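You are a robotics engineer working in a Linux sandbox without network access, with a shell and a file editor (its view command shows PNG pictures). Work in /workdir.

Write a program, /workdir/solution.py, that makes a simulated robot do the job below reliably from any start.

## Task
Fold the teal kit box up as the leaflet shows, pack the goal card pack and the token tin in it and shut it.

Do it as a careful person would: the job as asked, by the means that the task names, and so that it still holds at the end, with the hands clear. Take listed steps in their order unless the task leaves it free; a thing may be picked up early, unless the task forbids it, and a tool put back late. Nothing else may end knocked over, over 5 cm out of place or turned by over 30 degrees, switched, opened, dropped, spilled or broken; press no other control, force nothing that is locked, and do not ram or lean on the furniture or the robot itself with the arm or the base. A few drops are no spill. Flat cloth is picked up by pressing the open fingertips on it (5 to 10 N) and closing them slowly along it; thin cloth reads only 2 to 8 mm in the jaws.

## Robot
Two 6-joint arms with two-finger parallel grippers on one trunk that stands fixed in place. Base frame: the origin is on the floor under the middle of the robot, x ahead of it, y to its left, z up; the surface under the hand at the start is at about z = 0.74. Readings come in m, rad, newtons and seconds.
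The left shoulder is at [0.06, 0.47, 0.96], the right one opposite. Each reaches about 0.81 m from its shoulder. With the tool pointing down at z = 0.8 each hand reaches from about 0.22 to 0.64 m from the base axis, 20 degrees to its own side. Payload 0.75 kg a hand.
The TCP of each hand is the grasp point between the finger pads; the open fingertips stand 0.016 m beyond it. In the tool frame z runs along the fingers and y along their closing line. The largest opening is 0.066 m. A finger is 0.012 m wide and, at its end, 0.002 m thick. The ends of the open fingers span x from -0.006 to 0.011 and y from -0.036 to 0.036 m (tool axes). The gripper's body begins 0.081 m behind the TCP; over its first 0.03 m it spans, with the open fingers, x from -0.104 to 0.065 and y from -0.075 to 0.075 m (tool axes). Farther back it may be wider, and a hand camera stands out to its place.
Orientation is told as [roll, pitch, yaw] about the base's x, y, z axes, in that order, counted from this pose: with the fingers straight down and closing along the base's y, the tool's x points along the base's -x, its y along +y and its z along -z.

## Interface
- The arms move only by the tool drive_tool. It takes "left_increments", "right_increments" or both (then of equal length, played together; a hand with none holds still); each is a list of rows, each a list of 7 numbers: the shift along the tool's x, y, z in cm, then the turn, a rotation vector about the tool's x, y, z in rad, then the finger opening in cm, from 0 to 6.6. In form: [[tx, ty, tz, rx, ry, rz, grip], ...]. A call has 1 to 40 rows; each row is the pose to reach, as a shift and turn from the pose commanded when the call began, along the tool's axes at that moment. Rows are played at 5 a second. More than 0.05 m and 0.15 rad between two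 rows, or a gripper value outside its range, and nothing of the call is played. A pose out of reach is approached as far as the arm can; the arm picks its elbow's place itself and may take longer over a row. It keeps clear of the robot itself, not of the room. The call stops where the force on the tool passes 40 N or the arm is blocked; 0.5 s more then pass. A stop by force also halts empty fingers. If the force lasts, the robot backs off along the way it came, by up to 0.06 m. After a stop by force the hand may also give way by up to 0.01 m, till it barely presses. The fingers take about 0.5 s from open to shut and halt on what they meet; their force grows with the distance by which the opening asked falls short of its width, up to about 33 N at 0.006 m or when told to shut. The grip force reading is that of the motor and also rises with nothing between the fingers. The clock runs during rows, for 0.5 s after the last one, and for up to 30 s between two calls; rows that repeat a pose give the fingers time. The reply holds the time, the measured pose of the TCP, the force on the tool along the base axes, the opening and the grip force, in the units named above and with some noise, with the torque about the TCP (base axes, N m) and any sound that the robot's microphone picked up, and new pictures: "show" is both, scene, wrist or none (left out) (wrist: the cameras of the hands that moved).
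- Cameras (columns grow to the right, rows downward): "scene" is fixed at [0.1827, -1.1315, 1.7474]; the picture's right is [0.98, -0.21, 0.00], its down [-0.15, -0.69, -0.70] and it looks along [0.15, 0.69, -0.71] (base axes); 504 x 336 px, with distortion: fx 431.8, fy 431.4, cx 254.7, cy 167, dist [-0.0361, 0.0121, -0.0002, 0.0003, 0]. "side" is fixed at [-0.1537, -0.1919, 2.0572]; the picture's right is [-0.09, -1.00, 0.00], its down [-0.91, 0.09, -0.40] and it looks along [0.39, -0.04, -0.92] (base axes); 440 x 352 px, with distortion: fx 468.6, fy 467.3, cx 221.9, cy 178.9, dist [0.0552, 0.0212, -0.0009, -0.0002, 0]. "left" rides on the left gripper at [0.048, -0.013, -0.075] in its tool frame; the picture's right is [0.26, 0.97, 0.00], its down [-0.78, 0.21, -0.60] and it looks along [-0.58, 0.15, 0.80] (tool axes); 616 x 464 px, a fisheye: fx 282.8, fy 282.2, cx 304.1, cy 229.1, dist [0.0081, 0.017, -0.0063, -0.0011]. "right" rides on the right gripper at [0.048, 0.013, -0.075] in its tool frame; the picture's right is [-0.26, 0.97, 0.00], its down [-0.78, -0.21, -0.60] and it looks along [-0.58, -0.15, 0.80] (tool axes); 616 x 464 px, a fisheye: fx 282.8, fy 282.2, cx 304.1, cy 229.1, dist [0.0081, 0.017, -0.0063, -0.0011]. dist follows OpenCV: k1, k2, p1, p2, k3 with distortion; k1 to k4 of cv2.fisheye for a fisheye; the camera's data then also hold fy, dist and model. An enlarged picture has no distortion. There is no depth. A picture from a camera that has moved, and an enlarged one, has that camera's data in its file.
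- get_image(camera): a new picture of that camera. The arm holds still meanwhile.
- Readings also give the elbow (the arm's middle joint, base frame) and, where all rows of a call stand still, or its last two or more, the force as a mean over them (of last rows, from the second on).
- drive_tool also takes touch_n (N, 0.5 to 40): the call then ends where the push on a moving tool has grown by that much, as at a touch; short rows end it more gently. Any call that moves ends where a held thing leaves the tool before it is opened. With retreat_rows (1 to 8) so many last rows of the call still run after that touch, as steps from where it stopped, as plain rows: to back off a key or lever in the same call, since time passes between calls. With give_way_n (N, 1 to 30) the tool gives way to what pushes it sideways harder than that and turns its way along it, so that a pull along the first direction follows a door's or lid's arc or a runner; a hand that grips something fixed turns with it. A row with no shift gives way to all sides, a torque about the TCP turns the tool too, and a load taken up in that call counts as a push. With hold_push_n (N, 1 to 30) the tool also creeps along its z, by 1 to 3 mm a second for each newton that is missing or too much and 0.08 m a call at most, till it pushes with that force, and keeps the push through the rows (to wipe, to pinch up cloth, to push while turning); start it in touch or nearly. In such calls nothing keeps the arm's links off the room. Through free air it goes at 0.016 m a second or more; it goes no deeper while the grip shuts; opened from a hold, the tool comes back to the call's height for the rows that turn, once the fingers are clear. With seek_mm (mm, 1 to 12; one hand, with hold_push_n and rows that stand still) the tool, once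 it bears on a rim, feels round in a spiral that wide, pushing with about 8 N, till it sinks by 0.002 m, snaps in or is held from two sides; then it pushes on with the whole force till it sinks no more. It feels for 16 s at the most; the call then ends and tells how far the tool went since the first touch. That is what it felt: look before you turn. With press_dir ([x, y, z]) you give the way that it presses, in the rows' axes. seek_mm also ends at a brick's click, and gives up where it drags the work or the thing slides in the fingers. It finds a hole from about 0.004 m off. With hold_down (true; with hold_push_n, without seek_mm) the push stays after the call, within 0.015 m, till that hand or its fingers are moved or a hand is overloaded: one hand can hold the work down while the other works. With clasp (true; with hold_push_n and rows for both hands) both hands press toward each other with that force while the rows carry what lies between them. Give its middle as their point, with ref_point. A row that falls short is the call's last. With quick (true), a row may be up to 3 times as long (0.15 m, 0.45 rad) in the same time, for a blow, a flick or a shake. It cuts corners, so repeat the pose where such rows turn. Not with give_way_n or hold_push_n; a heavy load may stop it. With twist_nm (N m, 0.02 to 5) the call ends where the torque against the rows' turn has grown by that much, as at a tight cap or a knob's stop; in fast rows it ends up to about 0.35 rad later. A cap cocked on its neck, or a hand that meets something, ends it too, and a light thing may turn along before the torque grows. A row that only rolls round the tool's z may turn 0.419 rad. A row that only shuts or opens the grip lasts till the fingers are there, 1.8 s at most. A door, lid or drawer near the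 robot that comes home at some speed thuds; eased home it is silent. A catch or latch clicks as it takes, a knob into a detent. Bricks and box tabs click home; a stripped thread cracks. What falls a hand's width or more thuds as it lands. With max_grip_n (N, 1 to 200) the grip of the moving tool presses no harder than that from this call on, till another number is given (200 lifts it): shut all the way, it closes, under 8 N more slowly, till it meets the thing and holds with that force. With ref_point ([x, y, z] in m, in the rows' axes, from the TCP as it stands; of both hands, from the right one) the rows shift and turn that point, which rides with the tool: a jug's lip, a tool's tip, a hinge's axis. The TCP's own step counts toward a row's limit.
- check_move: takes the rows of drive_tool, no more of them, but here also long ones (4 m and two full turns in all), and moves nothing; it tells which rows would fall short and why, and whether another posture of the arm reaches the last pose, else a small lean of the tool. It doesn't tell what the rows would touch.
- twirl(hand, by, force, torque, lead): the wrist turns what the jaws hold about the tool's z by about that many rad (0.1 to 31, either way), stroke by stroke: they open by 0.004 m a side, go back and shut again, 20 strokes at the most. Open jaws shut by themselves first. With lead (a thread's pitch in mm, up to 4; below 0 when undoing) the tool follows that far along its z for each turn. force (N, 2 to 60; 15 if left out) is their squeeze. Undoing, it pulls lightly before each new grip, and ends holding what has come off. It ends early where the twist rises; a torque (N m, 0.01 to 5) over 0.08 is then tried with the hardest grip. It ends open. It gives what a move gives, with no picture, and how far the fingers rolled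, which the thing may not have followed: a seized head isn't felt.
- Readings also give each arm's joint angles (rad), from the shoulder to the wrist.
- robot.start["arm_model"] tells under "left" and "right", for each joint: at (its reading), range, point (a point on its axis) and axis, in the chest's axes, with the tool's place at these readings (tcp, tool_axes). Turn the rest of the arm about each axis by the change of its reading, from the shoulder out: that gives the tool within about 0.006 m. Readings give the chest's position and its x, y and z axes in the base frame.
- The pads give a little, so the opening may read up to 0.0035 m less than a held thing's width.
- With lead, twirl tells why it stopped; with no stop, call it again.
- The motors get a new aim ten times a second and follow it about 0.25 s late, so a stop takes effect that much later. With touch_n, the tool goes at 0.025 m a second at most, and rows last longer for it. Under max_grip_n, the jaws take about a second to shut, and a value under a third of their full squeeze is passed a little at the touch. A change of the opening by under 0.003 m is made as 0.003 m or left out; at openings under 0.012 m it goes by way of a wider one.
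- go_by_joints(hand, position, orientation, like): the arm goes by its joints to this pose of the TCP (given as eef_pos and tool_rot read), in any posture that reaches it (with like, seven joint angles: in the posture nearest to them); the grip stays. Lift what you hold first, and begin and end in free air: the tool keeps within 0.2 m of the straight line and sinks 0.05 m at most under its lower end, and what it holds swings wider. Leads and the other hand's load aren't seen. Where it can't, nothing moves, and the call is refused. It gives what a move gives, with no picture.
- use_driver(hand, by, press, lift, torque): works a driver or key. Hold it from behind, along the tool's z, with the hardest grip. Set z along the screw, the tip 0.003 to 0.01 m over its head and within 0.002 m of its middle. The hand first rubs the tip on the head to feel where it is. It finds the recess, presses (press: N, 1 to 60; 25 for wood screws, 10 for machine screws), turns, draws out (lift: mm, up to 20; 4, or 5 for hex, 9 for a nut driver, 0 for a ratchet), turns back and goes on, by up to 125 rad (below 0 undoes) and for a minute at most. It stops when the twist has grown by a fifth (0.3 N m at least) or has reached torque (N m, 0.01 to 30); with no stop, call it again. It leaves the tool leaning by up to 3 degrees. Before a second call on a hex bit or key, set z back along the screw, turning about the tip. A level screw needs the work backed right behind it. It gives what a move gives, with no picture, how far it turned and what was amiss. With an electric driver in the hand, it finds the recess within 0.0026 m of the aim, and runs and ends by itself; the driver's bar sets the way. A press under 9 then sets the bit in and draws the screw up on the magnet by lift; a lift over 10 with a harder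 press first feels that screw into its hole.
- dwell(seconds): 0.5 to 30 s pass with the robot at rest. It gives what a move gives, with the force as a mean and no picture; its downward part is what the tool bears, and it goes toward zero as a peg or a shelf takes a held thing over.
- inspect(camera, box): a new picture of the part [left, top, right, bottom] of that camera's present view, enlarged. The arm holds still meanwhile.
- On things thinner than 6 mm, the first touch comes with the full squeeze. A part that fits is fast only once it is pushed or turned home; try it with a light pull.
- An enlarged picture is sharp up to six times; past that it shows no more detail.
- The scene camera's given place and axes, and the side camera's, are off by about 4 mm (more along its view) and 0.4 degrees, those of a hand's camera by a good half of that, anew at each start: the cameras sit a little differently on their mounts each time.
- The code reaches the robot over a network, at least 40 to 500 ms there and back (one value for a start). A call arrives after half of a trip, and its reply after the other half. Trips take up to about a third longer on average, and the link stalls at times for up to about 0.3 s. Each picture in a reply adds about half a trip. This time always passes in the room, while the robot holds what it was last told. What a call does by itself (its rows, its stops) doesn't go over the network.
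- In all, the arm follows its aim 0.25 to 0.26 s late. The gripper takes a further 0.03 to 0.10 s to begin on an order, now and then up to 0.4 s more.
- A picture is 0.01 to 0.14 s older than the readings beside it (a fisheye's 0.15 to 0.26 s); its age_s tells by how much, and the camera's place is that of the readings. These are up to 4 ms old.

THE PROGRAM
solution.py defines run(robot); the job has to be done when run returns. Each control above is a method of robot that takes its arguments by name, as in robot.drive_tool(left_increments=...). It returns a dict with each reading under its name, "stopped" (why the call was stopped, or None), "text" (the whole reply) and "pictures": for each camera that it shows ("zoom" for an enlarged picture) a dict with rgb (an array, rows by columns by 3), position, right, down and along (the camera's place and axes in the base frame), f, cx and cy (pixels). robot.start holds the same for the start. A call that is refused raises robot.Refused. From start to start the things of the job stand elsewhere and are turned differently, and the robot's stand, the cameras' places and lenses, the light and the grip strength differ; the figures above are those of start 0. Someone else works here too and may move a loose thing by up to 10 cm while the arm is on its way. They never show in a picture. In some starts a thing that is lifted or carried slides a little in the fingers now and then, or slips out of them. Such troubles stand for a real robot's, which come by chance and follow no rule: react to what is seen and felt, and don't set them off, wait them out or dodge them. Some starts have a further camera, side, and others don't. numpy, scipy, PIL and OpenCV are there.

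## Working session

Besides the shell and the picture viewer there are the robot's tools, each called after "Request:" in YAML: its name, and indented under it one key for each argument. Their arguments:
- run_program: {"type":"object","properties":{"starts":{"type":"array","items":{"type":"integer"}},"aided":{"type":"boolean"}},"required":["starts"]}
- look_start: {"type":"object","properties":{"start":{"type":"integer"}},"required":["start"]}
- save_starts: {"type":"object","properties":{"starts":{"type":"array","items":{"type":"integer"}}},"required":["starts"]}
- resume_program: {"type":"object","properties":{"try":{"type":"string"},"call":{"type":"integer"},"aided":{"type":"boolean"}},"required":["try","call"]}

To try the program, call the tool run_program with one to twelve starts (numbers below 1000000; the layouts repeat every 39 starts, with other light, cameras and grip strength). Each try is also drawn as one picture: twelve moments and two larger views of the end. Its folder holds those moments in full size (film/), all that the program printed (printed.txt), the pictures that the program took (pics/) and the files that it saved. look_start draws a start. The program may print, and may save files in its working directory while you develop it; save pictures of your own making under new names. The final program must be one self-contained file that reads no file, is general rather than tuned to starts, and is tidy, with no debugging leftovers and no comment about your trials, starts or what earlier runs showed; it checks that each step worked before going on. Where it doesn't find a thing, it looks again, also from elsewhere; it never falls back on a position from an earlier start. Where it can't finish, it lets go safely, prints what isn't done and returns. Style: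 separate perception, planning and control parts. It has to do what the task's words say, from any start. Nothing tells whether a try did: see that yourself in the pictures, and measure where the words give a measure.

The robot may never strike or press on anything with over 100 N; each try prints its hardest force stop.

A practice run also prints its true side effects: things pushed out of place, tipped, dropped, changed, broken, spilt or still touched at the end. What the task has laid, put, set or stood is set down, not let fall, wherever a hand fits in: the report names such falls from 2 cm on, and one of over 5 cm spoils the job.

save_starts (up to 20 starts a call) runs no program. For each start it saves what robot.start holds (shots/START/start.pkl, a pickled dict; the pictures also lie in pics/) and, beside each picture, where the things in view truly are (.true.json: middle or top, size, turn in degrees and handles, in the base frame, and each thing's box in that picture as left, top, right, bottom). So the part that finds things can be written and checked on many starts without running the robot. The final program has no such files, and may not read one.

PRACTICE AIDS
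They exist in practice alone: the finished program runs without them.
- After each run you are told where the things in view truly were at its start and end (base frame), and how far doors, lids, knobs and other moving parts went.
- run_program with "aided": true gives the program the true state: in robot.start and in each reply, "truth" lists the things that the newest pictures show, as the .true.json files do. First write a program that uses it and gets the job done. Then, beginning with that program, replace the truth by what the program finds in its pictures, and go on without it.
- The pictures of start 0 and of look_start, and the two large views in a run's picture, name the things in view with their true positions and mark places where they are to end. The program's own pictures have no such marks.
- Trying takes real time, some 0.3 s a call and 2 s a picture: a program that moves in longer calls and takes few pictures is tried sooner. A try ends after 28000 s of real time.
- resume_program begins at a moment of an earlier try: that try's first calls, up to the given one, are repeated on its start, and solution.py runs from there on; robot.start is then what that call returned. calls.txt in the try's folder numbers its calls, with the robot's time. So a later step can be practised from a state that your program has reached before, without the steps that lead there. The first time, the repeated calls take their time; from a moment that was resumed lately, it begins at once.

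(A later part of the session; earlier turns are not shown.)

Request:
run_program:
  starts: [3,4,5,8,9,10,15,16]
  aided: true

```text
start 3: the program ran to its end; ended at 1816 s after 559 calls; force stops 1, the hardest at 40 N; side effects: none; picture: runs/078_start3/film.png
truly, at the start (base frame, m): teal kit box middle [0.329, 0.003, 0.741], turned -13.0 degrees; goal card pack middle [0.513, -0.021, 0.749], turned -144.0 degrees; teal kit box inside top [0.329, 0.005, 0.743], turned -13.0 degrees; token tin middle [0.527, 0.134, 0.749], turned -116.0 degrees; teal kit box lid middle [0.37, 0.18, 0.741], turned to 0.0 degrees (shut 90.0, open 0.0); teal kit box right front ear middle [0.41, -0.114, 0.741], turned to -0.0 degrees (shut 90.0, open 0.0); teal kit box back wall middle [0.35, 0.094, 0.741], turned to -0.0 degrees (shut 90.0, open 0.0); teal kit box right lid wing middle [0.464, 0.161, 0.741], turned to 0.0 degrees (shut 90.0, open 0.0); teal kit box wall top middle [0.302, -0.112, 0.741], turned to -0.0 degrees (shut 90.0, open 0.0); teal kit box lid flap middle [0.389, 0.261, 0.741], turned to 0.0 degrees (shut 90.0, open 0.0); teal kit box inner wall middle [0.297, -0.136, 0.741], turned to 0.0 degrees (shut 90.0, open 0.0); teal kit box front wall middle [0.308, -0.088, 0.741], turned to -0.0 degrees (shut 90.0, open 0.0); teal kit box right back ear middle [0.452, 0.069, 0.741], turned to 0.0 degrees (shut 90.0, open 0.0); teal kit box left lid wing middle [0.277, 0.204, 0.741], turned to 0.0 degrees (shut 90.0, open 0.0); teal kit box right side middle [0.432, -0.021, 0.741], turned to 0.0 degrees (shut 90.0, open 0.0); teal kit box left back ear middle [0.247, 0.117, 0.741], turned to 0.0 degrees (shut 90.0, open 0.0)
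truly, at the end (base frame, m): teal kit box middle [0.305, 0.039, 0.741], turned -2.0 degrees; goal card pack middle [0.55, -0.035, 0.749], turned -158.0 degrees; teal kit box inside top [0.305, 0.041, 0.743], turned -2.0 degrees; token tin middle [0.528, 0.132, 0.749], turned -112.0 degrees; teal kit box lid flap middle [0.309, 0.181, 0.905], turned to 63.5 degrees (shut 90.0, open 0.0); teal kit box right lid wing middle [0.385, 0.153, 0.838], turned to 98.4 degrees (shut 90.0, open 0.0); teal kit box lid middle [0.309, 0.169, 0.83], turned to 31.0 degrees (shut 90.0, open 0.0); teal kit box left lid wing middle [0.231, 0.157, 0.838], turned to 97.6 degrees (shut 90.0, open 0.0); teal kit box wall top middle [0.303, -0.029, 0.785], turned to 88.8 degrees (shut 90.0, open 0.0); teal kit box right front ear middle [0.36, -0.031, 0.763], turned to 89.5 degrees (shut 90.0, open 0.0); teal kit box front wall middle [0.303, -0.032, 0.763], turned to 89.3 degrees (shut 90.0, open 0.0); teal kit box inner wall middle [0.303, -0.025, 0.763], turned to 90.3 degrees (shut 90.0, open 0.0); teal kit box right back ear middle [0.367, 0.105, 0.763], turned to 92.2 degrees (shut 90.0, open 0.0); teal kit box back wall middle [0.308, 0.128, 0.755], turned to 37.8 degrees (shut 90.0, open 0.0); teal kit box left front ear middle [0.246, -0.027, 0.763], turned to 89.5 degrees (shut 90.0, open 0.0); teal kit box left back ear middle [0.247, 0.11, 0.763], turned to 89.2 degrees (shut 90.0, open 0.0)
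truly, parts that move: teal kit box lid turns from 90 (shut) to 0 (open) degrees: 0 at the start, 0 to 50.5 on the way, 31 at the end; teal kit box right front ear turns from 90 (shut) to 0 (open) degrees: -0 at the start, -19.5 to 156.6 on the way, 89.5 at the end; teal kit box back wall turns from 90 (shut) to 0 (open) degrees: -0 at the start, -2.4 to 91.6 on the way, 37.8 at the end; teal kit box right lid wing turns from 90 (shut) to 0 (open) degrees: 0 at the start, 0 to 172 on the way, 98.4 at the end; teal kit box wall top turns from 90 (shut) to 0 (open) degrees: -0 at the start, -0.2 to 90 on the way, 88.8 at the end; teal kit box lid flap turns from 90 (shut) to 0 (open) degrees: 0 at the start, 0 to 117.2 on the way, 63.5 at the end; teal kit box inner wall turns from 90 (shut) to 0 (open) degrees: 0 at the start, 0 to 130.5 on the way, 90.3 at the end; teal kit box front wall turns from 90 (shut) to 0 (open) degrees: -0 at the start, -2.7 to 90.7 on the way, 89.3 at the end

start 4: the program ran to its end; ended at 1454 s after 479 calls; force stops 1, the hardest at 40 N; side effects: none; picture: runs/078_start4/film.png
truly, at the start (base frame, m): teal kit box middle [0.291, 0.011, 0.741], turned 30.0 degrees; goal card pack middle [0.482, -0.078, 0.749], turned 2.0 degrees; teal kit box inside top [0.29, 0.012, 0.743], turned 30.0 degrees; token tin middle [0.456, 0.125, 0.749], turned -113.0 degrees; teal kit box right back ear middle [0.337, 0.144, 0.741], turned to 0.0 degrees (shut 90.0, open 0.0); teal kit box right side middle [0.383, 0.063, 0.741], turned to 0.0 degrees (shut 90.0, open 0.0); teal kit box back wall middle [0.245, 0.092, 0.741], turned to -0.0 degrees (shut 90.0, open 0.0); teal kit box right lid wing middle [0.283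, 0.218, 0.741], turned to 0.0 degrees (shut 90.0, open 0.0); teal kit box lid middle [0.202, 0.169, 0.741], turned to 0.0 degrees (shut 90.0, open 0.0); teal kit box wall top middle [0.35, -0.092, 0.741], turned to 0.0 degrees (shut 90.0, open 0.0); teal kit box inner wall middle [0.362, -0.113, 0.741], turned to 0.0 degrees (shut 90.0, open 0.0); teal kit box front wall middle [0.337, -0.07, 0.741], turned to -0.0 degrees (shut 90.0, open 0.0); teal kit box left front ear middle [0.247, -0.124, 0.741], turned to -0.0 degrees (shut 90.0, open 0.0); teal kit box right front ear middle [0.43, -0.02, 0.741], turned to -0.0 degrees (shut 90.0, open 0.0); teal kit box left back ear middle [0.154, 0.039, 0.741], turned to 0.0 degrees (shut 90.0, open 0.0); teal kit box left side middle [0.199, -0.041, 0.741], turned to 0.0 degrees (shut 90.0, open 0.0)
truly, at the end (base frame, m): teal kit box middle [0.301, 0.022, 0.741], turned 6.0 degrees; goal card pack middle [0.327, 0.024, 0.752], turned 6.0 degrees; teal kit box inside top [0.301, 0.023, 0.743], turned 6.0 degrees; token tin middle [0.266, 0.018, 0.752], turned -17.0 degrees; teal kit box wall top middle [0.308, -0.046, 0.785], turned to 88.3 degrees (shut 90.0, open 0.0); teal kit box front wall middle [0.308, -0.05, 0.763], turned to 89.3 degrees (shut 90.0, open 0.0); teal kit box right front ear middle [0.364, -0.041, 0.763], turned to 89.5 degrees (shut 90.0, open 0.0); teal kit box inner wall middle [0.307, -0.043, 0.764], turned to 90.8 degrees (shut 90.0, open 0.0); teal kit box lid flap middle [0.307, -0.038, 0.761], turned to 84.0 degrees (shut 90.0, open 0.0); teal kit box right back ear middle [0.353, 0.096, 0.763], turned to 89.4 degrees (shut 90.0, open 0.0); teal kit box lid middle [0.3, 0.029, 0.781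], turned to 95.5 degrees (shut 90.0, open 0.0); teal kit box back wall middle [0.294, 0.094, 0.763], turned to 87.3 degrees (shut 90.0, open 0.0); teal kit box left front ear middle [0.251, -0.052, 0.763], turned to 89.5 degrees (shut 90.0, open 0.0); teal kit box right lid wing middle [0.378, 0.035, 0.765], turned to 95.7 degrees (shut 90.0, open 0.0); teal kit box right side middle [0.385, 0.03, 0.763], turned to 89.7 degrees (shut 90.0, open 0.0); teal kit box left back ear middle [0.235, 0.084, 0.763], turned to 89.4 degrees (shut 90.0, open 0.0)
truly, parts that move: teal kit box right back ear turns from 90 (shut) to 0 (open) degrees: 0 at the start, -23 to 162.1 on the way, 89.4 at the end; teal kit box right side turns from 90 (shut) to 0 (open) degrees: 0 at the start, 0 to 144.4 on the way, 89.7 at the end; teal kit box back wall turns from 90 (shut) to 0 (open) degrees: -0 at the start, -2.7 to 91 on the way, 87.3 at the end; teal kit box right lid wing turns from 90 (shut) to 0 (open) degrees: 0 at the start, 0 to 172 on the way, 95.7 at the end; teal kit box lid turns from 90 (shut) to 0 (open) degrees: 0 at the start, 0 to 95.5 on the way, 95.5 at the end; teal kit box wall top turns from 90 (shut) to 0 (open) degrees: 0 at the start, 0 to 89.8 on the way, 88.3 at the end; teal kit box inner wall turns from 90 (shut) to 0 (open) degrees: 0 at the start, 0 to 125.6 on the way, 90.8 at the end; teal kit box front wall turns from 90 (shut) to 0 (open) degrees: -0 at the start, -3.2 to 90.7 on the way, 89.3 at the end

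start 5: the program ran to its end; ended at 1400 s after 447 calls; force stops 2, the hardest at 40 N; side effects: none; picture: runs/078_start5/film.png
truly, at the start (base frame, m): teal kit box middle [0.251, 0.018, 0.741], turned -11.0 degrees; goal card pack middle [0.485, -0.062, 0.749], turned -56.0 degrees; teal kit box inside top [0.251, 0.02, 0.743], turned -11.0 degrees; token tin middle [0.443, 0.092, 0.749], turned -137.0 degrees; teal kit box right lid wing middle [0.38, 0.18, 0.741], turned to 0.0 degrees (shut 90.0, open 0.0); teal kit box lid middle [0.285, 0.196, 0.741], turned to -0.0 degrees (shut 90.0, open 0.0); teal kit box lid flap middle [0.301, 0.278, 0.741], turned to 0.0 degrees (shut 90.0, open 0.0); teal kit box right back ear middle [0.372, 0.089, 0.741], turned to 0.0 degrees (shut 90.0, open 0.0); teal kit box back wall middle [0.268, 0.109, 0.741], turned to -0.0 degrees (shut 90.0, open 0.0); teal kit box left lid wing middle [0.192, 0.217, 0.741], turned to 0.0 degrees (shut 90.0, open 0.0); teal kit box front wall middle [0.233, -0.074, 0.741], turned to -0.0 degrees (shut 90.0, open 0.0); teal kit box wall top middle [0.228, -0.098, 0.741], turned to -0.0 degrees (shut 90.0, open 0.0); teal kit box inner wall middle [0.223, -0.122, 0.741], turned to 0.0 degrees (shut 90.0, open 0.0); teal kit box right front ear middle [0.336, -0.096, 0.741], turned to -0.0 degrees (shut 90.0, open 0.0); teal kit box left back ear middle [0.165, 0.129, 0.741], turned to 0.0 degrees (shut 90.0, open 0.0); teal kit box right side middle [0.354, -0.002, 0.741], turned to 0.0 degrees (shut 90.0, open 0.0)
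truly, at the end (base frame, m): teal kit box middle [0.302, 0.024, 0.741], turned 5.0 degrees; goal card pack middle [0.333, 0.029, 0.752], turned 4.0 degrees; teal kit box inside top [0.302, 0.026, 0.743], turned 5.0 degrees; token tin middle [0.262, 0.022, 0.752], turned 77.0 degrees; teal kit box wall top middle [0.307, -0.044, 0.785], turned to 87.2 degrees (shut 90.0, open 0.0); teal kit box front wall middle [0.308, -0.047, 0.763], turned to 89.3 degrees (shut 90.0, open 0.0); teal kit box inner wall middle [0.307, -0.04, 0.764], turned to 91.8 degrees (shut 90.0, open 0.0); teal kit box right front ear middle [0.364, -0.039, 0.763], turned to 89.5 degrees (shut 90.0, open 0.0); teal kit box lid flap middle [0.307, -0.036, 0.761], turned to 84.3 degrees (shut 90.0, open 0.0); teal kit box right back ear middle [0.356, 0.097, 0.763], turned to 89.3 degrees (shut 90.0, open 0.0); teal kit box back wall middle [0.296, 0.097, 0.763], turned to 87.3 degrees (shut 90.0, open 0.0); teal kit box lid middle [0.301, 0.031, 0.782], turned to 95.2 degrees (shut 90.0, open 0.0); teal kit box right lid wing middle [0.379, 0.035, 0.765], turned to 96.9 degrees (shut 90.0, open 0.0); teal kit box right side middle [0.386, 0.031, 0.763], turned to 89.6 degrees (shut 90.0, open 0.0); teal kit box left back ear middle [0.237, 0.088, 0.763], turned to 89.4 degrees (shut 90.0, open 0.0); teal kit box left lid wing middle [0.224, 0.023, 0.765], turned to 96.0 degrees (shut 90.0, open 0.0)
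truly, parts that move: teal kit box right lid wing turns from 90 (shut) to 0 (open) degrees: 0 at the start, 0 to 172 on the way, 96.9 at the end; teal kit box lid turns from 90 (shut) to 0 (open) degrees: -0 at the start, -0 to 95.2 on the way, 95.2 at the end; teal kit box lid flap turns from 90 (shut) to 0 (open) degrees: 0 at the start, 0 to 129.7 on the way, 84.3 at the end; teal kit box right back ear turns from 90 (shut) to 0 (open) degrees: 0 at the start, -26.4 to 159.3 on the way, 89.3 at the end; teal kit box back wall turns from 90 (shut) to 0 (open) degrees: -0 at the start, -2.5 to 90.6 on the way, 87.3 at the end; teal kit box left lid wing turns from 90 (shut) to 0 (open) degrees: 0 at the start, 0 to 172 on the way, 96 at the end; teal kit box front wall turns from 90 (shut) to 0 (open) degrees: -0 at the start, -1.6 to 90.7 on the way, 89.3 at the end; teal kit box wall top turns from 90 (shut) to 0 (open) degrees: -0 at the start, -0.1 to 88.1 on the way, 87.2 at the end

start 8: the program ran to its end; ended at 1446 s after 473 calls; force stops 1, the hardest at 40 N; side effects: none; picture: runs/078_start8/film.png
truly, at the start (base frame, m): teal kit box middle [0.263, -0.008, 0.741], turned 6.0 degrees; goal card pack middle [0.476, -0.055, 0.749], turned 15.0 degrees; teal kit box inside top [0.263, -0.007, 0.743], turned 6.0 degrees; token tin middle [0.463, 0.113, 0.749], turned 23.0 degrees; teal kit box wall top middle [0.275, -0.126, 0.741], turned to -0.0 degrees (shut 90.0, open 0.0); teal kit box inner wall middle [0.278, -0.15, 0.741], turned to 0.0 degrees (shut 90.0, open 0.0); teal kit box right front ear middle [0.378, -0.093, 0.741], turned to -0.0 degrees (shut 90.0, open 0.0); teal kit box front wall middle [0.273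, -0.101, 0.741], turned to -0.0 degrees (shut 90.0, open 0.0); teal kit box right side middle [0.368, 0.002, 0.741], turned to 0.0 degrees (shut 90.0, open 0.0); teal kit box left front ear middle [0.168, -0.114, 0.741], turned to -0.0 degrees (shut 90.0, open 0.0); teal kit box left side middle [0.158, -0.019, 0.741], turned to 0.0 degrees (shut 90.0, open 0.0); teal kit box right lid wing middle [0.34, 0.184, 0.741], turned to 0.0 degrees (shut 90.0, open 0.0); teal kit box lid middle [0.245, 0.172, 0.741], turned to 0.0 degrees (shut 90.0, open 0.0); teal kit box right back ear middle [0.359, 0.094, 0.741], turned to 0.0 degrees (shut 90.0, open 0.0); teal kit box back wall middle [0.254, 0.084, 0.741], turned to -0.0 degrees (shut 90.0, open 0.0); teal kit box lid flap middle [0.236, 0.255, 0.741], turned to 0.0 degrees (shut 90.0, open 0.0)
truly, at the end (base frame, m): teal kit box middle [0.306, 0.013, 0.741], turned 8.0 degrees; goal card pack middle [0.338, 0.018, 0.752], turned 10.0 degrees; teal kit box inside top [0.306, 0.014, 0.743], turned 8.0 degrees; token tin middle [0.268, 0.01, 0.752], turned -119.0 degrees; teal kit box wall top middle [0.316, -0.055, 0.785], turned to 81.0 degrees (shut 90.0, open 0.0); teal kit box front wall middle [0.317, -0.059, 0.763], turned to 89.4 degrees (shut 90.0, open 0.0); teal kit box inner wall middle [0.316, -0.052, 0.764], turned to 98.0 degrees (shut 90.0, open 0.0); teal kit box right front ear middle [0.373, -0.047, 0.763], turned to 89.5 degrees (shut 90.0, open 0.0); teal kit box lid flap middle [0.315, -0.047, 0.761], turned to 84.4 degrees (shut 90.0, open 0.0); teal kit box right back ear middle [0.355, 0.089, 0.763], turned to 89.3 degrees (shut 90.0, open 0.0); teal kit box left front ear middle [0.26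, -0.063, 0.763], turned to 89.5 degrees (shut 90.0, open 0.0); teal kit box lid middle [0.305, 0.019, 0.781], turned to 95.2 degrees (shut 90.0, open 0.0); teal kit box back wall middle [0.296, 0.084, 0.763], turned to 87.5 degrees (shut 90.0, open 0.0); teal kit box right lid wing middle [0.382, 0.029, 0.765], turned to 96.5 degrees (shut 90.0, open 0.0); teal kit box right side middle [0.389, 0.025, 0.763], turned to 89.6 degrees (shut 90.0, open 0.0); teal kit box left back ear middle [0.237, 0.071, 0.763], turned to 89.8 degrees (shut 90.0, open 0.0)
truly, parts that move: teal kit box wall top turns from 90 (shut) to 0 (open) degrees: -0 at the start, -0 to 82.6 on the way, 81 at the end; teal kit box inner wall turns from 90 (shut) to 0 (open) degrees: 0 at the start, 0 to 124.6 on the way, 98 at the end; teal kit box right front ear turns from 90 (shut) to 0 (open) degrees: -0 at the start, -2.1 to 154.7 on the way, 89.5 at the end; teal kit box front wall turns from 90 (shut) to 0 (open) degrees: -0 at the start, -3.2 to 91.1 on the way, 89.4 at the end; teal kit box right side turns from 90 (shut) to 0 (open) degrees: 0 at the start, 0 to 134.8 on the way, 89.6 at the end; teal kit box left front ear turns from 90 (shut) to 0 (open) degrees: -0 at the start, -14.9 to 146.8 on the way, 89.5 at the end; teal kit box left side turns from 90 (shut) to 0 (open) degrees: 0 at the start, 0 to 143.1 on the way, 89.6 at the end; teal kit box right lid wing turns from 90 (shut) to 0 (open) degrees: 0 at the start, 0 to 172 on the way, 96.5 at the end

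start 9: the program ran to its end; ended at 556 s after 172 calls; force stops 0; side effects: none; picture: runs/078_start9/film.png
truly, at the start (base frame, m): teal kit box middle [0.279, 0.116, 0.741], turned 17.0 degrees; goal card pack middle [0.518, 0.02, 0.749], turned -123.0 degrees; teal kit box inside top [0.278, 0.118, 0.743], turned 17.0 degrees; token tin middle [0.437, 0.2, 0.749], turned -169.0 degrees; teal kit box inner wall middle [0.319, -0.02, 0.741], turned to -0.0 degrees (shut 90.0, open 0.0); teal kit box wall top middle [0.312, 0.003, 0.741], turned to -0.0 degrees (shut 90.0, open 0.0); teal kit box front wall middle [0.305, 0.027, 0.741], turned to -0.0 degrees (shut 90.0, open 0.0); teal kit box right front ear middle [0.407, 0.055, 0.741], turned to -0.0 degrees (shut 90.0, open 0.0); teal kit box left front ear middle [0.205, -0.005, 0.741], turned to -0.0 degrees (shut 90.0, open 0.0); teal kit box right side middle [0.38, 0.146, 0.741], turned to 0.0 degrees (shut 90.0, open 0.0); teal kit box left side middle [0.177, 0.086, 0.741], turned to 0.0 degrees (shut 90.0, open 0.0); teal kit box back wall middle [0.252, 0.206, 0.741], turned to -0.0 degrees (shut 90.0, open 0.0); teal kit box right back ear middle [0.353, 0.235, 0.741], turned to 0.0 degrees (shut 90.0, open 0.0); teal kit box right lid wing middle [0.318, 0.32, 0.741], turned to 0.0 degrees (shut 90.0, open 0.0); teal kit box left back ear middle [0.151, 0.175, 0.741], turned to 0.0 degrees (shut 90.0, open 0.0); teal kit box lid middle [0.227, 0.29, 0.741], turned to -0.0 degrees (shut 90.0, open 0.0)
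truly, at the end (base frame, m): teal kit box middle [0.295, 0.178, 0.742], turned -12.0 degrees; goal card pack middle [0.487, -0.001, 0.749], turned -120.0 degrees; teal kit box inside top [0.295, 0.18, 0.743], turned -12.0 degrees; token tin middle [0.498, 0.159, 0.749], turned -168.0 degrees; teal kit box lid flap middle [0.349, 0.427, 0.795], turned to 1.4 degrees (shut 90.0, open 0.0); teal kit box lid middle [0.332, 0.351, 0.765], turned to 21.2 degrees (shut 90.0, open 0.0); teal kit box right front ear middle [0.362, 0.066, 0.762], turned to -5.5 degrees (shut 90.0, open 0.0); teal kit box right lid wing middle [0.426, 0.333, 0.766], turned to 0.1 degrees (shut 90.0, open 0.0); teal kit box left lid wing middle [0.239, 0.374, 0.766], turned to 0.0 degrees (shut 90.0, open 0.0); teal kit box right back ear middle [0.402, 0.249, 0.763], turned to -9.2 degrees (shut 90.0, open 0.0); teal kit box back wall middle [0.314, 0.269, 0.742], turned to -0.5 degrees (shut 90.0, open 0.0); teal kit box inner wall middle [0.264, 0.038, 0.742], turned to 0.9 degrees (shut 90.0, open 0.0); teal kit box wall top middle [0.27, 0.062, 0.742], turned to 0.0 degrees (shut 90.0, open 0.0); teal kit box front wall middle [0.275, 0.087, 0.742], turned to 0.1 degrees (shut 90.0, open 0.0); teal kit box right side middle [0.379, 0.16, 0.763], turned to 83.4 degrees (shut 90.0, open 0.0); teal kit box left back ear middle [0.211, 0.291, 0.743], turned to 1.2 degrees (shut 90.0, open 0.0)
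truly, parts that move: teal kit box inner wall turns from 90 (shut) to 0 (open) degrees: -0 at the start, -0 to 1.1 on the way, 0.9 at the end; teal kit box wall top turns from 90 (shut) to 0 (open) degrees: -0 at the start, -0.2 to 0.3 on the way, 0 at the end; teal kit box front wall turns from 90 (shut) to 0 (open) degrees: -0 at the start, -0.4 to 0.2 on the way, 0.1 at the end; teal kit box right front ear turns from 90 (shut) to 0 (open) degrees: -0 at the start, -20.7 to 23.4 on the way, -5.5 at the end; teal kit box left front ear turns from 90 (shut) to 0 (open) degrees: -0 at the start, -0 to 0.2 on the way, 0.2 at the end; teal kit box right side turns from 90 (shut) to 0 (open) degrees: 0 at the start, 0 to 145.2 on the way, 83.4 at the end; teal kit box left side turns from 90 (shut) to 0 (open) degrees: 0 at the start, 0 to 0.6 on the way, 0.6 at the end; teal kit box back wall turns from 90 (shut) to 0 (open) degrees: -0 at the start, -2.7 to 0.1 on the way, -0.5 at the end

start 10: the program ran to its end; ended at 1324 s after 417 calls; force stops 1, the hardest at 40 N; side effects: none; picture: runs/078_start10/film.png
truly, at the start (base frame, m): teal kit box middle [0.309, 0.082, 0.741], turned 16.0 degrees; goal card pack middle [0.504, -0.024, 0.749], turned -100.0 degrees; teal kit box inside top [0.308, 0.084, 0.743], turned 16.0 degrees; token tin middle [0.524, 0.087, 0.749], turned 121.0 degrees; teal kit box right back ear middle [0.384, 0.201, 0.741], turned to 0.0 degrees (shut 90.0, open 0.0); teal kit box right lid wing middle [0.348, 0.285, 0.741], turned to 0.0 degrees (shut 90.0, open 0.0); teal kit box back wall middle [0.282, 0.171, 0.741], turned to -0.0 degrees (shut 90.0, open 0.0); teal kit box right side middle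 [0.41, 0.112, 0.741], turned to 0.0 degrees (shut 90.0, open 0.0); teal kit box lid middle [0.257, 0.256, 0.741], turned to -0.0 degrees (shut 90.0, open 0.0); teal kit box lid flap middle [0.234, 0.336, 0.741], turned to -0.0 degrees (shut 90.0, open 0.0); teal kit box left back ear middle [0.181, 0.141, 0.741], turned to 0.0 degrees (shut 90.0, open 0.0); teal kit box left lid wing middle [0.165, 0.231, 0.741], turned to 0.0 degrees (shut 90.0, open 0.0); teal kit box right front ear middle [0.437, 0.02, 0.741], turned to -0.0 degrees (shut 90.0, open 0.0); teal kit box front wall middle [0.335, -0.008, 0.741], turned to -0.0 degrees (shut 90.0, open 0.0); teal kit box left side middle [0.207, 0.052, 0.741], turned to 0.0 degrees (shut 90.0, open 0.0); teal kit box left front ear middle [0.234, -0.039, 0.741], turned to -0.0 degrees (shut 90.0, open 0.0)
truly, at the end (base frame, m): teal kit box middle [0.305, 0.03, 0.741], turned 5.0 degrees; goal card pack middle [0.33, 0.03, 0.752], turned -175.0 degrees; teal kit box inside top [0.305, 0.031, 0.743], turned 5.0 degrees; token tin middle [0.265, 0.019, 0.752], turned -78.0 degrees; teal kit box wall top middle [0.312, -0.039, 0.785], turned to 87.5 degrees (shut 90.0, open 0.0); teal kit box front wall middle [0.312, -0.042, 0.763], turned to 89.3 degrees (shut 90.0, open 0.0); teal kit box inner wall middle [0.311, -0.035, 0.764], turned to 91.6 degrees (shut 90.0, open 0.0); teal kit box lid flap middle [0.311, -0.03, 0.762], turned to 84.5 degrees (shut 90.0, open 0.0); teal kit box right back ear middle [0.359, 0.103, 0.763], turned to 89.3 degrees (shut 90.0, open 0.0); teal kit box back wall middle [0.299, 0.102, 0.763], turned to 87.3 degrees (shut 90.0, open 0.0); teal kit box lid middle [0.305, 0.037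, 0.782], turned to 95.0 degrees (shut 90.0, open 0.0); teal kit box left front ear middle [0.255, -0.044, 0.763], turned to 89.5 degrees (shut 90.0, open 0.0); teal kit box right lid wing middle [0.382, 0.042, 0.766], turned to 97.9 degrees (shut 90.0, open 0.0); teal kit box right side middle [0.389, 0.037, 0.763], turned to 89.6 degrees (shut 90.0, open 0.0); teal kit box left back ear middle [0.24, 0.092, 0.763], turned to 89.3 degrees (shut 90.0, open 0.0); teal kit box left lid wing middle [0.228, 0.027, 0.766], turned to 97.8 degrees (shut 90.0, open 0.0)
truly, parts that move: teal kit box right back ear turns from 90 (shut) to 0 (open) degrees: 0 at the start, -22 to 161 on the way, 89.3 at the end; teal kit box right lid wing turns from 90 (shut) to 0 (open) degrees: 0 at the start, 0 to 172 on the way, 97.9 at the end; teal kit box back wall turns from 90 (shut) to 0 (open) degrees: -0 at the start, -2.7 to 90.6 on the way, 87.3 at the end; teal kit box right side turns from 90 (shut) to 0 (open) degrees: 0 at the start, 0 to 144.1 on the way, 89.6 at the end; teal kit box lid turns from 90 (shut) to 0 (open) degrees: -0 at the start, -0 to 95 on the way, 95 at the end; teal kit box lid flap turns from 90 (shut) to 0 (open) degrees: -0 at the start, -0 to 126.1 on the way, 84.5 at the end; teal kit box left back ear turns from 90 (shut) to 0 (open) degrees: 0 at the start, -20.3 to 158.8 on the way, 89.3 at the end; teal kit box left lid wing turns from 90 (shut) to 0 (open) degrees: 0 at the start, 0 to 172 on the way, 97.8 at the end

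start 15: the program ran to its end; ended at 1206 s after 439 calls; force stops 1, the hardest at 40 N; side effects: none; picture: runs/078_start15/film.png
truly, at the start (base frame, m): teal kit box middle [0.303, -0.032, 0.741], turned 12.0 degrees; goal card pack middle [0.526, -0.07, 0.749], turned 84.0 degrees; teal kit box inside top [0.303, -0.03, 0.743], turned 12.0 degrees; token tin middle [0.477, 0.193, 0.749], turned 107.0 degrees; teal kit box right lid wing middle [0.36, 0.168, 0.741], turned to 0.0 degrees (shut 90.0, open 0.0); teal kit box front wall middle [0.322, -0.123, 0.741], turned to -0.0 degrees (shut 90.0, open 0.0); teal kit box wall top middle [0.327, -0.148, 0.741], turned to -0.0 degrees (shut 90.0, open 0.0); teal kit box inner wall middle [0.332, -0.172, 0.741], turned to 0.0 degrees (shut 90.0, open 0.0); teal kit box lid middle [0.267, 0.146, 0.741], turned to 0.0 degrees (shut 90.0, open 0.0); teal kit box right back ear middle [0.388, 0.08, 0.741], turned to 0.0 degrees (shut 90.0, open 0.0); teal kit box lid flap middle [0.25, 0.228, 0.741], turned to 0.0 degrees (shut 90.0, open 0.0); teal kit box left front ear middle [0.219, -0.146, 0.741], turned to -0.0 degrees (shut 90.0, open 0.0); teal kit box right front ear middle [0.426, -0.104, 0.741], turned to -0.0 degrees (shut 90.0, open 0.0); teal kit box back wall middle [0.285, 0.06, 0.741], turned to -0.0 degrees (shut 90.0, open 0.0); teal kit box left side middle [0.2, -0.053, 0.741], turned to 0.0 degrees (shut 90.0, open 0.0); teal kit box right side middle [0.407, -0.011, 0.741], turned to 0.0 degrees (shut 90.0, open 0.0)
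truly, at the end (base frame, m): teal kit box middle [0.298, 0.037, 0.741], turned -1.0 degrees; goal card pack middle [0.325, 0.041, 0.752], turned -2.0 degrees; teal kit box inside top [0.298, 0.039, 0.743], turned -1.0 degrees; token tin middle [0.262, 0.033, 0.752], turned 15.0 degrees; teal kit box wall top middle [0.297, -0.032, 0.785], turned to 88.8 degrees (shut 90.0, open 0.0); teal kit box right front ear middle [0.354, -0.033, 0.763], turned to 89.5 degrees (shut 90.0, open 0.0); teal kit box front wall middle [0.297, -0.035, 0.763], turned to 89.3 degrees (shut 90.0, open 0.0); teal kit box inner wall middle [0.297, -0.028, 0.763], turned to 90.2 degrees (shut 90.0, open 0.0); teal kit box lid flap middle [0.297, -0.023, 0.761], turned to 84.2 degrees (shut 90.0, open 0.0); teal kit box back wall middle [0.299, 0.109, 0.763], turned to 87.3 degrees (shut 90.0, open 0.0); teal kit box right back ear middle [0.359, 0.104, 0.763], turned to 89.3 degrees (shut 90.0, open 0.0); teal kit box lid middle [0.298, 0.044, 0.781], turned to 95.4 degrees (shut 90.0, open 0.0); teal kit box left front ear middle [0.24, -0.031, 0.763], turned to 89.5 degrees (shut 90.0, open 0.0); teal kit box right lid wing middle [0.376, 0.041, 0.765], turned to 94.5 degrees (shut 90.0, open 0.0); teal kit box right side middle [0.382, 0.035, 0.763], turned to 89.6 degrees (shut 90.0, open 0.0); teal kit box left back ear middle [0.239, 0.106, 0.763], turned to 89.4 degrees (shut 90.0, open 0.0)
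truly, parts that move: teal kit box right lid wing turns from 90 (shut) to 0 (open) degrees: 0 at the start, 0 to 172 on the way, 94.5 at the end; teal kit box front wall turns from 90 (shut) to 0 (open) degrees: -0 at the start, -2.6 to 92.3 on the way, 89.3 at the end; teal kit box wall top turns from 90 (shut) to 0 (open) degrees: -0 at the start, -0.1 to 89.9 on the way, 88.8 at the end; teal kit box inner wall turns from 90 (shut) to 0 (open) degrees: 0 at the start, 0 to 125.9 on the way, 90.2 at the end; teal kit box lid turns from 90 (shut) to 0 (open) degrees: 0 at the start, 0 to 95.4 on the way, 95.4 at the end; teal kit box right back ear turns from 90 (shut) to 0 (open) degrees: 0 at the start, -11.3 to 163.2 on the way, 89.3 at the end; teal kit box lid flap turns from 90 (shut) to 0 (open) degrees: 0 at the start, 0 to 129.6 on the way, 84.2 at the end; teal kit box left front ear turns from 90 (shut) to 0 (open) degrees: -0 at the start, -16.2 to 150.1 on the way, 89.5 at the end

start 16: the program ran to its end; ended at 1927 s after 619 calls; force stops 5, the hardest at 40 N; side effects: none; picture: runs/078_start16/film.png
truly, at the start (base frame, m): teal kit box middle [0.263, -0.002, 0.741], turned 32.0 degrees; goal card pack middle [0.485, 0.02, 0.749], turned -40.0 degrees; teal kit box inside top [0.263, -0.001, 0.743], turned 32.0 degrees; token tin middle [0.48, 0.189, 0.749], turned 50.0 degrees; teal kit box front wall middle [0.313, -0.081, 0.741], turned to -0.0 degrees (shut 90.0, open 0.0); teal kit box wall top middle [0.327, -0.102, 0.741], turned to -0.0 degrees (shut 90.0, open 0.0); teal kit box inner wall middle [0.34, -0.122, 0.741], turned to 0.0 degrees (shut 90.0, open 0.0); teal kit box right front ear middle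 [0.404, -0.026, 0.741], turned to -0.0 degrees (shut 90.0, open 0.0); teal kit box right side middle [0.353, 0.055, 0.741], turned to 0.0 degrees (shut 90.0, open 0.0); teal kit box left front ear middle [0.225, -0.139, 0.741], turned to -0.0 degrees (shut 90.0, open 0.0); teal kit box left side middle [0.174, -0.059, 0.741], turned to 0.0 degrees (shut 90.0, open 0.0); teal kit box back wall middle [0.213, 0.077, 0.741], turned to -0.0 degrees (shut 90.0, open 0.0); teal kit box right back ear middle [0.303, 0.133, 0.741], turned to 0.0 degrees (shut 90.0, open 0.0); teal kit box right lid wing middle [0.246, 0.205, 0.741], turned to 0.0 degrees (shut 90.0, open 0.0); box leaflet middle [0.477, -0.369, 0.873], turned -92.0 degrees; teal kit box lid middle [0.166, 0.151, 0.741], turned to -0.0 degrees (shut 90.0, open 0.0)
truly, at the end (base frame, m): teal kit box middle [0.345, -0.066, 0.741], turned 5.0 degrees; goal card pack middle [0.369, -0.056, 0.752], turned 3.0 degrees; teal kit box inside top [0.345, -0.064, 0.743], turned 5.0 degrees; token tin middle [0.279, -0.173, 0.749], turned -27.0 degrees; teal kit box lid flap middle [0.335, 0.038, 0.914], turned to 69.6 degrees (shut 90.0, open 0.0); teal kit box lid middle [0.334, 0.043, 0.84], turned to 31.8 degrees (shut 90.0, open 0.0); teal kit box right lid wing middle [0.418, 0.036, 0.845], turned to 78.6 degrees (shut 90.0, open 0.0); teal kit box wall top middle [0.351, -0.134, 0.784], turned to 90.7 degrees (shut 90.0, open 0.0); teal kit box left lid wing middle [0.259, 0.02, 0.845], turned to 96.9 degrees (shut 90.0, open 0.0); teal kit box front wall middle [0.352, -0.138, 0.763], turned to 89.3 degrees (shut 90.0, open 0.0); teal kit box inner wall middle [0.351, -0.13, 0.763], turned to 88.3 degrees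 (shut 90.0, open 0.0); teal kit box right front ear middle [0.408, -0.129, 0.763], turned to 89.5 degrees (shut 90.0, open 0.0); teal kit box left front ear middle [0.295, -0.14, 0.763], turned to 89.5 degrees (shut 90.0, open 0.0); teal kit box right side middle [0.429, -0.058, 0.763], turned to 89.1 degrees (shut 90.0, open 0.0); teal kit box back wall middle [0.337, 0.019, 0.758], turned to 49.6 degrees (shut 90.0, open 0.0); teal kit box right back ear middle [0.398, 0.009, 0.763], turned to 87.5 degrees (shut 90.0, open 0.0)
truly, parts that move: teal kit box front wall turns from 90 (shut) to 0 (open) degrees: -0 at the start, -1.9 to 90.7 on the way, 89.3 at the end; teal kit box wall top turns from 90 (shut) to 0 (open) degrees: -0 at the start, -0.2 to 93.7 on the way, 90.7 at the end; teal kit box inner wall turns from 90 (shut) to 0 (open) degrees: 0 at the start, 0 to 125.9 on the way, 88.3 at the end; teal kit box right front ear turns from 90 (shut) to 0 (open) degrees: -0 at the start, -22.5 to 155 on the way, 89.5 at the end; teal kit box right side turns from 90 (shut) to 0 (open) degrees: 0 at the start, 0 to 145.1 on the way, 89.1 at the end; teal kit box left front ear turns from 90 (shut) to 0 (open) degrees: -0 at the start, -16.2 to 154.4 on the way, 89.5 at the end; teal kit box left side turns from 90 (shut) to 0 (open) degrees: 0 at the start, 0 to 144.6 on the way, 89.5 at the end; teal kit box back wall turns from 90 (shut) to 0 (open) degrees: -0 at the start, -2.6 to 90.8 on the way, 49.6 at the end
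```

```bash
cd /workdir && python3 tools/brief.py 078 1500 | sed -E 's/[NF][bf]e=-?[0-9]+\/-[0-9]+ ?//g; s/hover [0-9]+>[0-9]+ d[0-9]+ //g'
```

```text
078_start3: room 642 278 432 -210 #0 [grp7 188 14] [glp0 198 13] [grp-1 204 9] [glp-9 206 6] [grp-9 210 3] > lid29 #1 > Fs61 +20 Fs83 #2 > !(right hand): 40 N! d(20 14 7) Ns82 #3 Fbe92 #4 > Ns72 Nbe89 #5 Ffe85 #6 > Ns83 Ns73 Nfe80 #7 > iw54 #8 > > > Ns83 ~cc fw89 wt86/80 iw93/98 #9 > Nw97 #10 > Fw98 #11 flap63 #12 bw37 lid31 #13 > [grp9 242 -73] [glp9 245 -68] [grp0 245 -69] [glp0 246 -67] [grp-8 246 -67] [glp-8 247 -66] [grp-17 247 -67] [glp-17 246 -68] [grp-26 247 -67] [glp-26 246 -66] [grp-35 247 -67] [glp-35 246 -67] [grp-44 247 -66] [glp-44 247 -67] [grp-53 247 -67] [glp-53 246 -66] [grp-62 247 -67] [glp-62 246 -67] [grp-71 246 -67] [glp-71 247 -67] EXC Trouble('could not pack the box') [('work', 236), ('g', 59), ('pack', 229)] t1815
078_start4: room 596 278 390 -198 #0 [tlg-13 188 -93] [grg10 -147 -320] [trg6 -202 -406] > lid29 #1 > Fs80 #2 > !the box has moved! > > > !(right hand): 40 N! d(20 13 7) Ns81 #3 > > Fs71 Fbe86 #4 > Fs81 > Ns71 Nbe88 #5 > !the box has moved! > Ns74/81 Fs71 Ffe81 #6 > Nfe56 Nfe83 #7 > Ns81 > Fs81 iw54 #8 > > > ~cc fw89 wt86/80 iw94/98 #9 > d(11 -2 5) Nw95 #10 > Fw96 #11 flap60 #12 > d(4 -10 -4) bw38/34 lid25/30 s78 #13 > !the box has moved! > [grg19 s75 27 0] [trg16 s72 -35 0] #14 bw87 lid95 s77 DONE t1454
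078_start5: room 594 288 378 -190 #0 [tlp-12 173 117] [tlg-15 236 60] > lid29 #1 [tlp-11 182 12] > Fs60 +20 !(right hand): 40 N! d(-12 -8 -3) Fs84 #2 [grg5 308 -365 E10] > !(right hand): 40 N! d(20 18 8) Ns83 #3 > Fs75 Fbe87 #4 > Fs84 Ns72 Nbe87 #5 Fs74 Ffe83 #6 > Fs85 Nfe83 #7 > iw53 #8 > !the box has moved! > > > m1 ~cc fw89 wt86/79 iw93/99 #9 > Nw96 #10 > Fw97 #11 flap58 #12 > d(4 -12 -4) bw35 lid31 #13 > !the box has moved! > > [grg9 31 2] [tlg3 s77 -39 3] #14 bw87 lid95 DONE t1399
078_start8: room 590 278 384 -214 #0 [tlp-11 206 108] [tlg-14 279 143] [grg9 25 -375] > lid29 #1 [tlp-11 188 100] > d(17 -28 17) > d(7 -12 7) Fs76 #2 [tlg-15 174 122] > !(right hand): 40 N! d(21 14 8) Ns81 #3 [tlp-35 136 82] [tlg-15 150 109] > Fbe85 #4 [tlp-13 238 119] > > Ns72 Nbe85 #5 > Ffe82 #6 > Nfe79 #7 > iw53 #8 > > > ~cc fw89 wt86/80 iw94/98 #9 > Nw94 #10 > Fw97 #11 flap58 #12 > bw36 lid31 #13 > [grg13 32 2] [tlp3 208 95] [tlg5 s78 -39 4] #14 bw87 lid95 DONE t1446
078_start9: room 590 326 374 -154 #0 [tlp-8 224 -22] [glg-12 186 -175] > [glp-8 181 -73] m3 lid29 #1 [glp-8 179 -72] > Fs59 d(9 -10 4) Fs63 +20 Fs83 #2 [glg-13 230 -65] > > > > > > > EXC Trouble('there is no room to raise the near side') [('work', 236), ('g', 59), ('fold', 194), ('prepare', 184), ('make_room', 174)] t556
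078_start10: room 594 272 380 -220 #0 [grg-12 -126 -438] > lid29 #1 > Fs39 Fs82 #2 > !(right hand): 40 N! d(21 17 8) Ns81 #3 > Fs73 Fbe88 #4 > Ns71 Nbe87 #5 Fs73 Ffe82 #6 > Ns81 Ns71 Nfe83 #7 > iw55 #8 > > > Ns81 ~cc fw89 wt86/79 iw94/99 #9 > Nw98 #10 > Fw98 #11 flap62 #12 > d(0 -59 10) bw=22 lid17/27 flap84/62 Fw77/98 Nw109/98 +20 d(4 -15 -10) bw42/35 lid19/29 flap71/63 Fw98 Nw98 #13 > lid23/29 > [grg18 25 -1] [tlg4 s78 -40 -6] #14 bw87 lid95 DONE t1323
078_start15: room 650 278 444 -216 #0 [grg10 -8 -294] > lid29 #1 [tlg9 240 9] > d(16 -15 10) > Fs75 #2 > !(left hand): 40 N! d(15 10 7) Ns65 Ns81 #3 > Fs67 Fbe86 #4 > Ns71 Nbe83 #5 Ffe79 #6 > Ns81 Ns72 Nfe79 #7 > iw54 #8 > > > Ns82 ~cc fw89 wt86/81 iw93/97 #9 > d(11 -1 5) Nw95 #10 > Fw95 #11 flap59 #12 d(4 -10 -4) bw45/37 lid20/31 s78 #13 > !the box has moved! lid31 > [grg18 !the goal card pack has moved! 54 -358] [grg9 s78 27 4] [tlp10 s78 280 58] [tlg8 s77 219 60] [tlg14 s75 -34 -5] #14 bw87 lid95 s79 DONE t1206
078_start16: room 596 324 390 -162 #0 [grg-12 -126 -311] [tlp-9 286 23] > lid29 #1 [tlp-9 158 59] [tlg-11 170 54] > d(19 -35 20) > d(6 -14 8) Fs63 +20 Fs84 #2 > Ns82 #3 > Fs76 Fbe87 #4 > Ns72 Nbe90 #5 > d(20 5 8) Ffe54 > Fs75 Ffe84 #6 > Fs85 Nfe85 #7 > iw54 #8 > > > Ns82 m-6 ! 1006.9 left hand out of reach, approached as far as the arm can: row 1 (row 1: the arm would meet the robot's body; short by 0.007 m and 0.017 rad) !the robot could not follow a move! ~cc ! 1016.4 right hand out of reach, approached as far as the arm can: row 12 (row 12: the arm is stretched; short by 0.008 m and 0.0 rad) fw89 wt86/80 iw93/98 m-5 ! 1043.8 left hand out of reach, approached as far as the arm can: row 1 (row 1: the arm would meet the robot's body; short by 0.004 m and 0.017 rad) !the robot could not follow a move! ! 1052.6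 right hand out of reach, approached as far as the arm can: row 9 (row 9: the arm is stretched; short by 0.009 m and 0.0 rad) d(-2 -10 -4) fw89 wt86/92 iw94/86 [tlg3 197 -50] > m2 ! 1140.8 left hand out of reach, approached as far as the arm can: row 2 (row 2: the arm would meet the robot's body; short by 0.006 m and 0.017 rad) !the robot could not follow a move! ! 1149.4 right hand out of reach, approached as far as the arm can: row 9 (row 9: joint 2 at its end (1 is at the shoulder); sh
```

```bash
cd /workdir; ls; wc -l src/*.py; ls tools; ls -d tries/* 2>/dev/null | tail -12
```

```text
dev
pics
runs
shots
solution.py
src
start0
tools
view
    86 src/00_head.py
   302 src/10_models.py
    21 src/12_hand.py
    90 src/20_camera.py
   183 src/22_tracker.py
    42 src/24_calib.py
   101 src/26_scene.py
    71 src/30_mover.py
   356 src/32_steps.py
   186 src/33_stages.py
   347 src/34_planner.py
    30 src/36_views.py
   211 src/50_control.py
   249 src/60_job.py
  2275 total
__pycache__
an4.py
an4b.py
bind.py
brief.py
brief.sh
clear.py
corner.py
debug.py
dry.py
fake.py
flow.py
holder.py
last.sh
lay.py
lib.py
maps.py
marks.py
mont.py
par.sh
probe.py
stub.py
sub.py
top.py
track.py
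wing_holder.py
```

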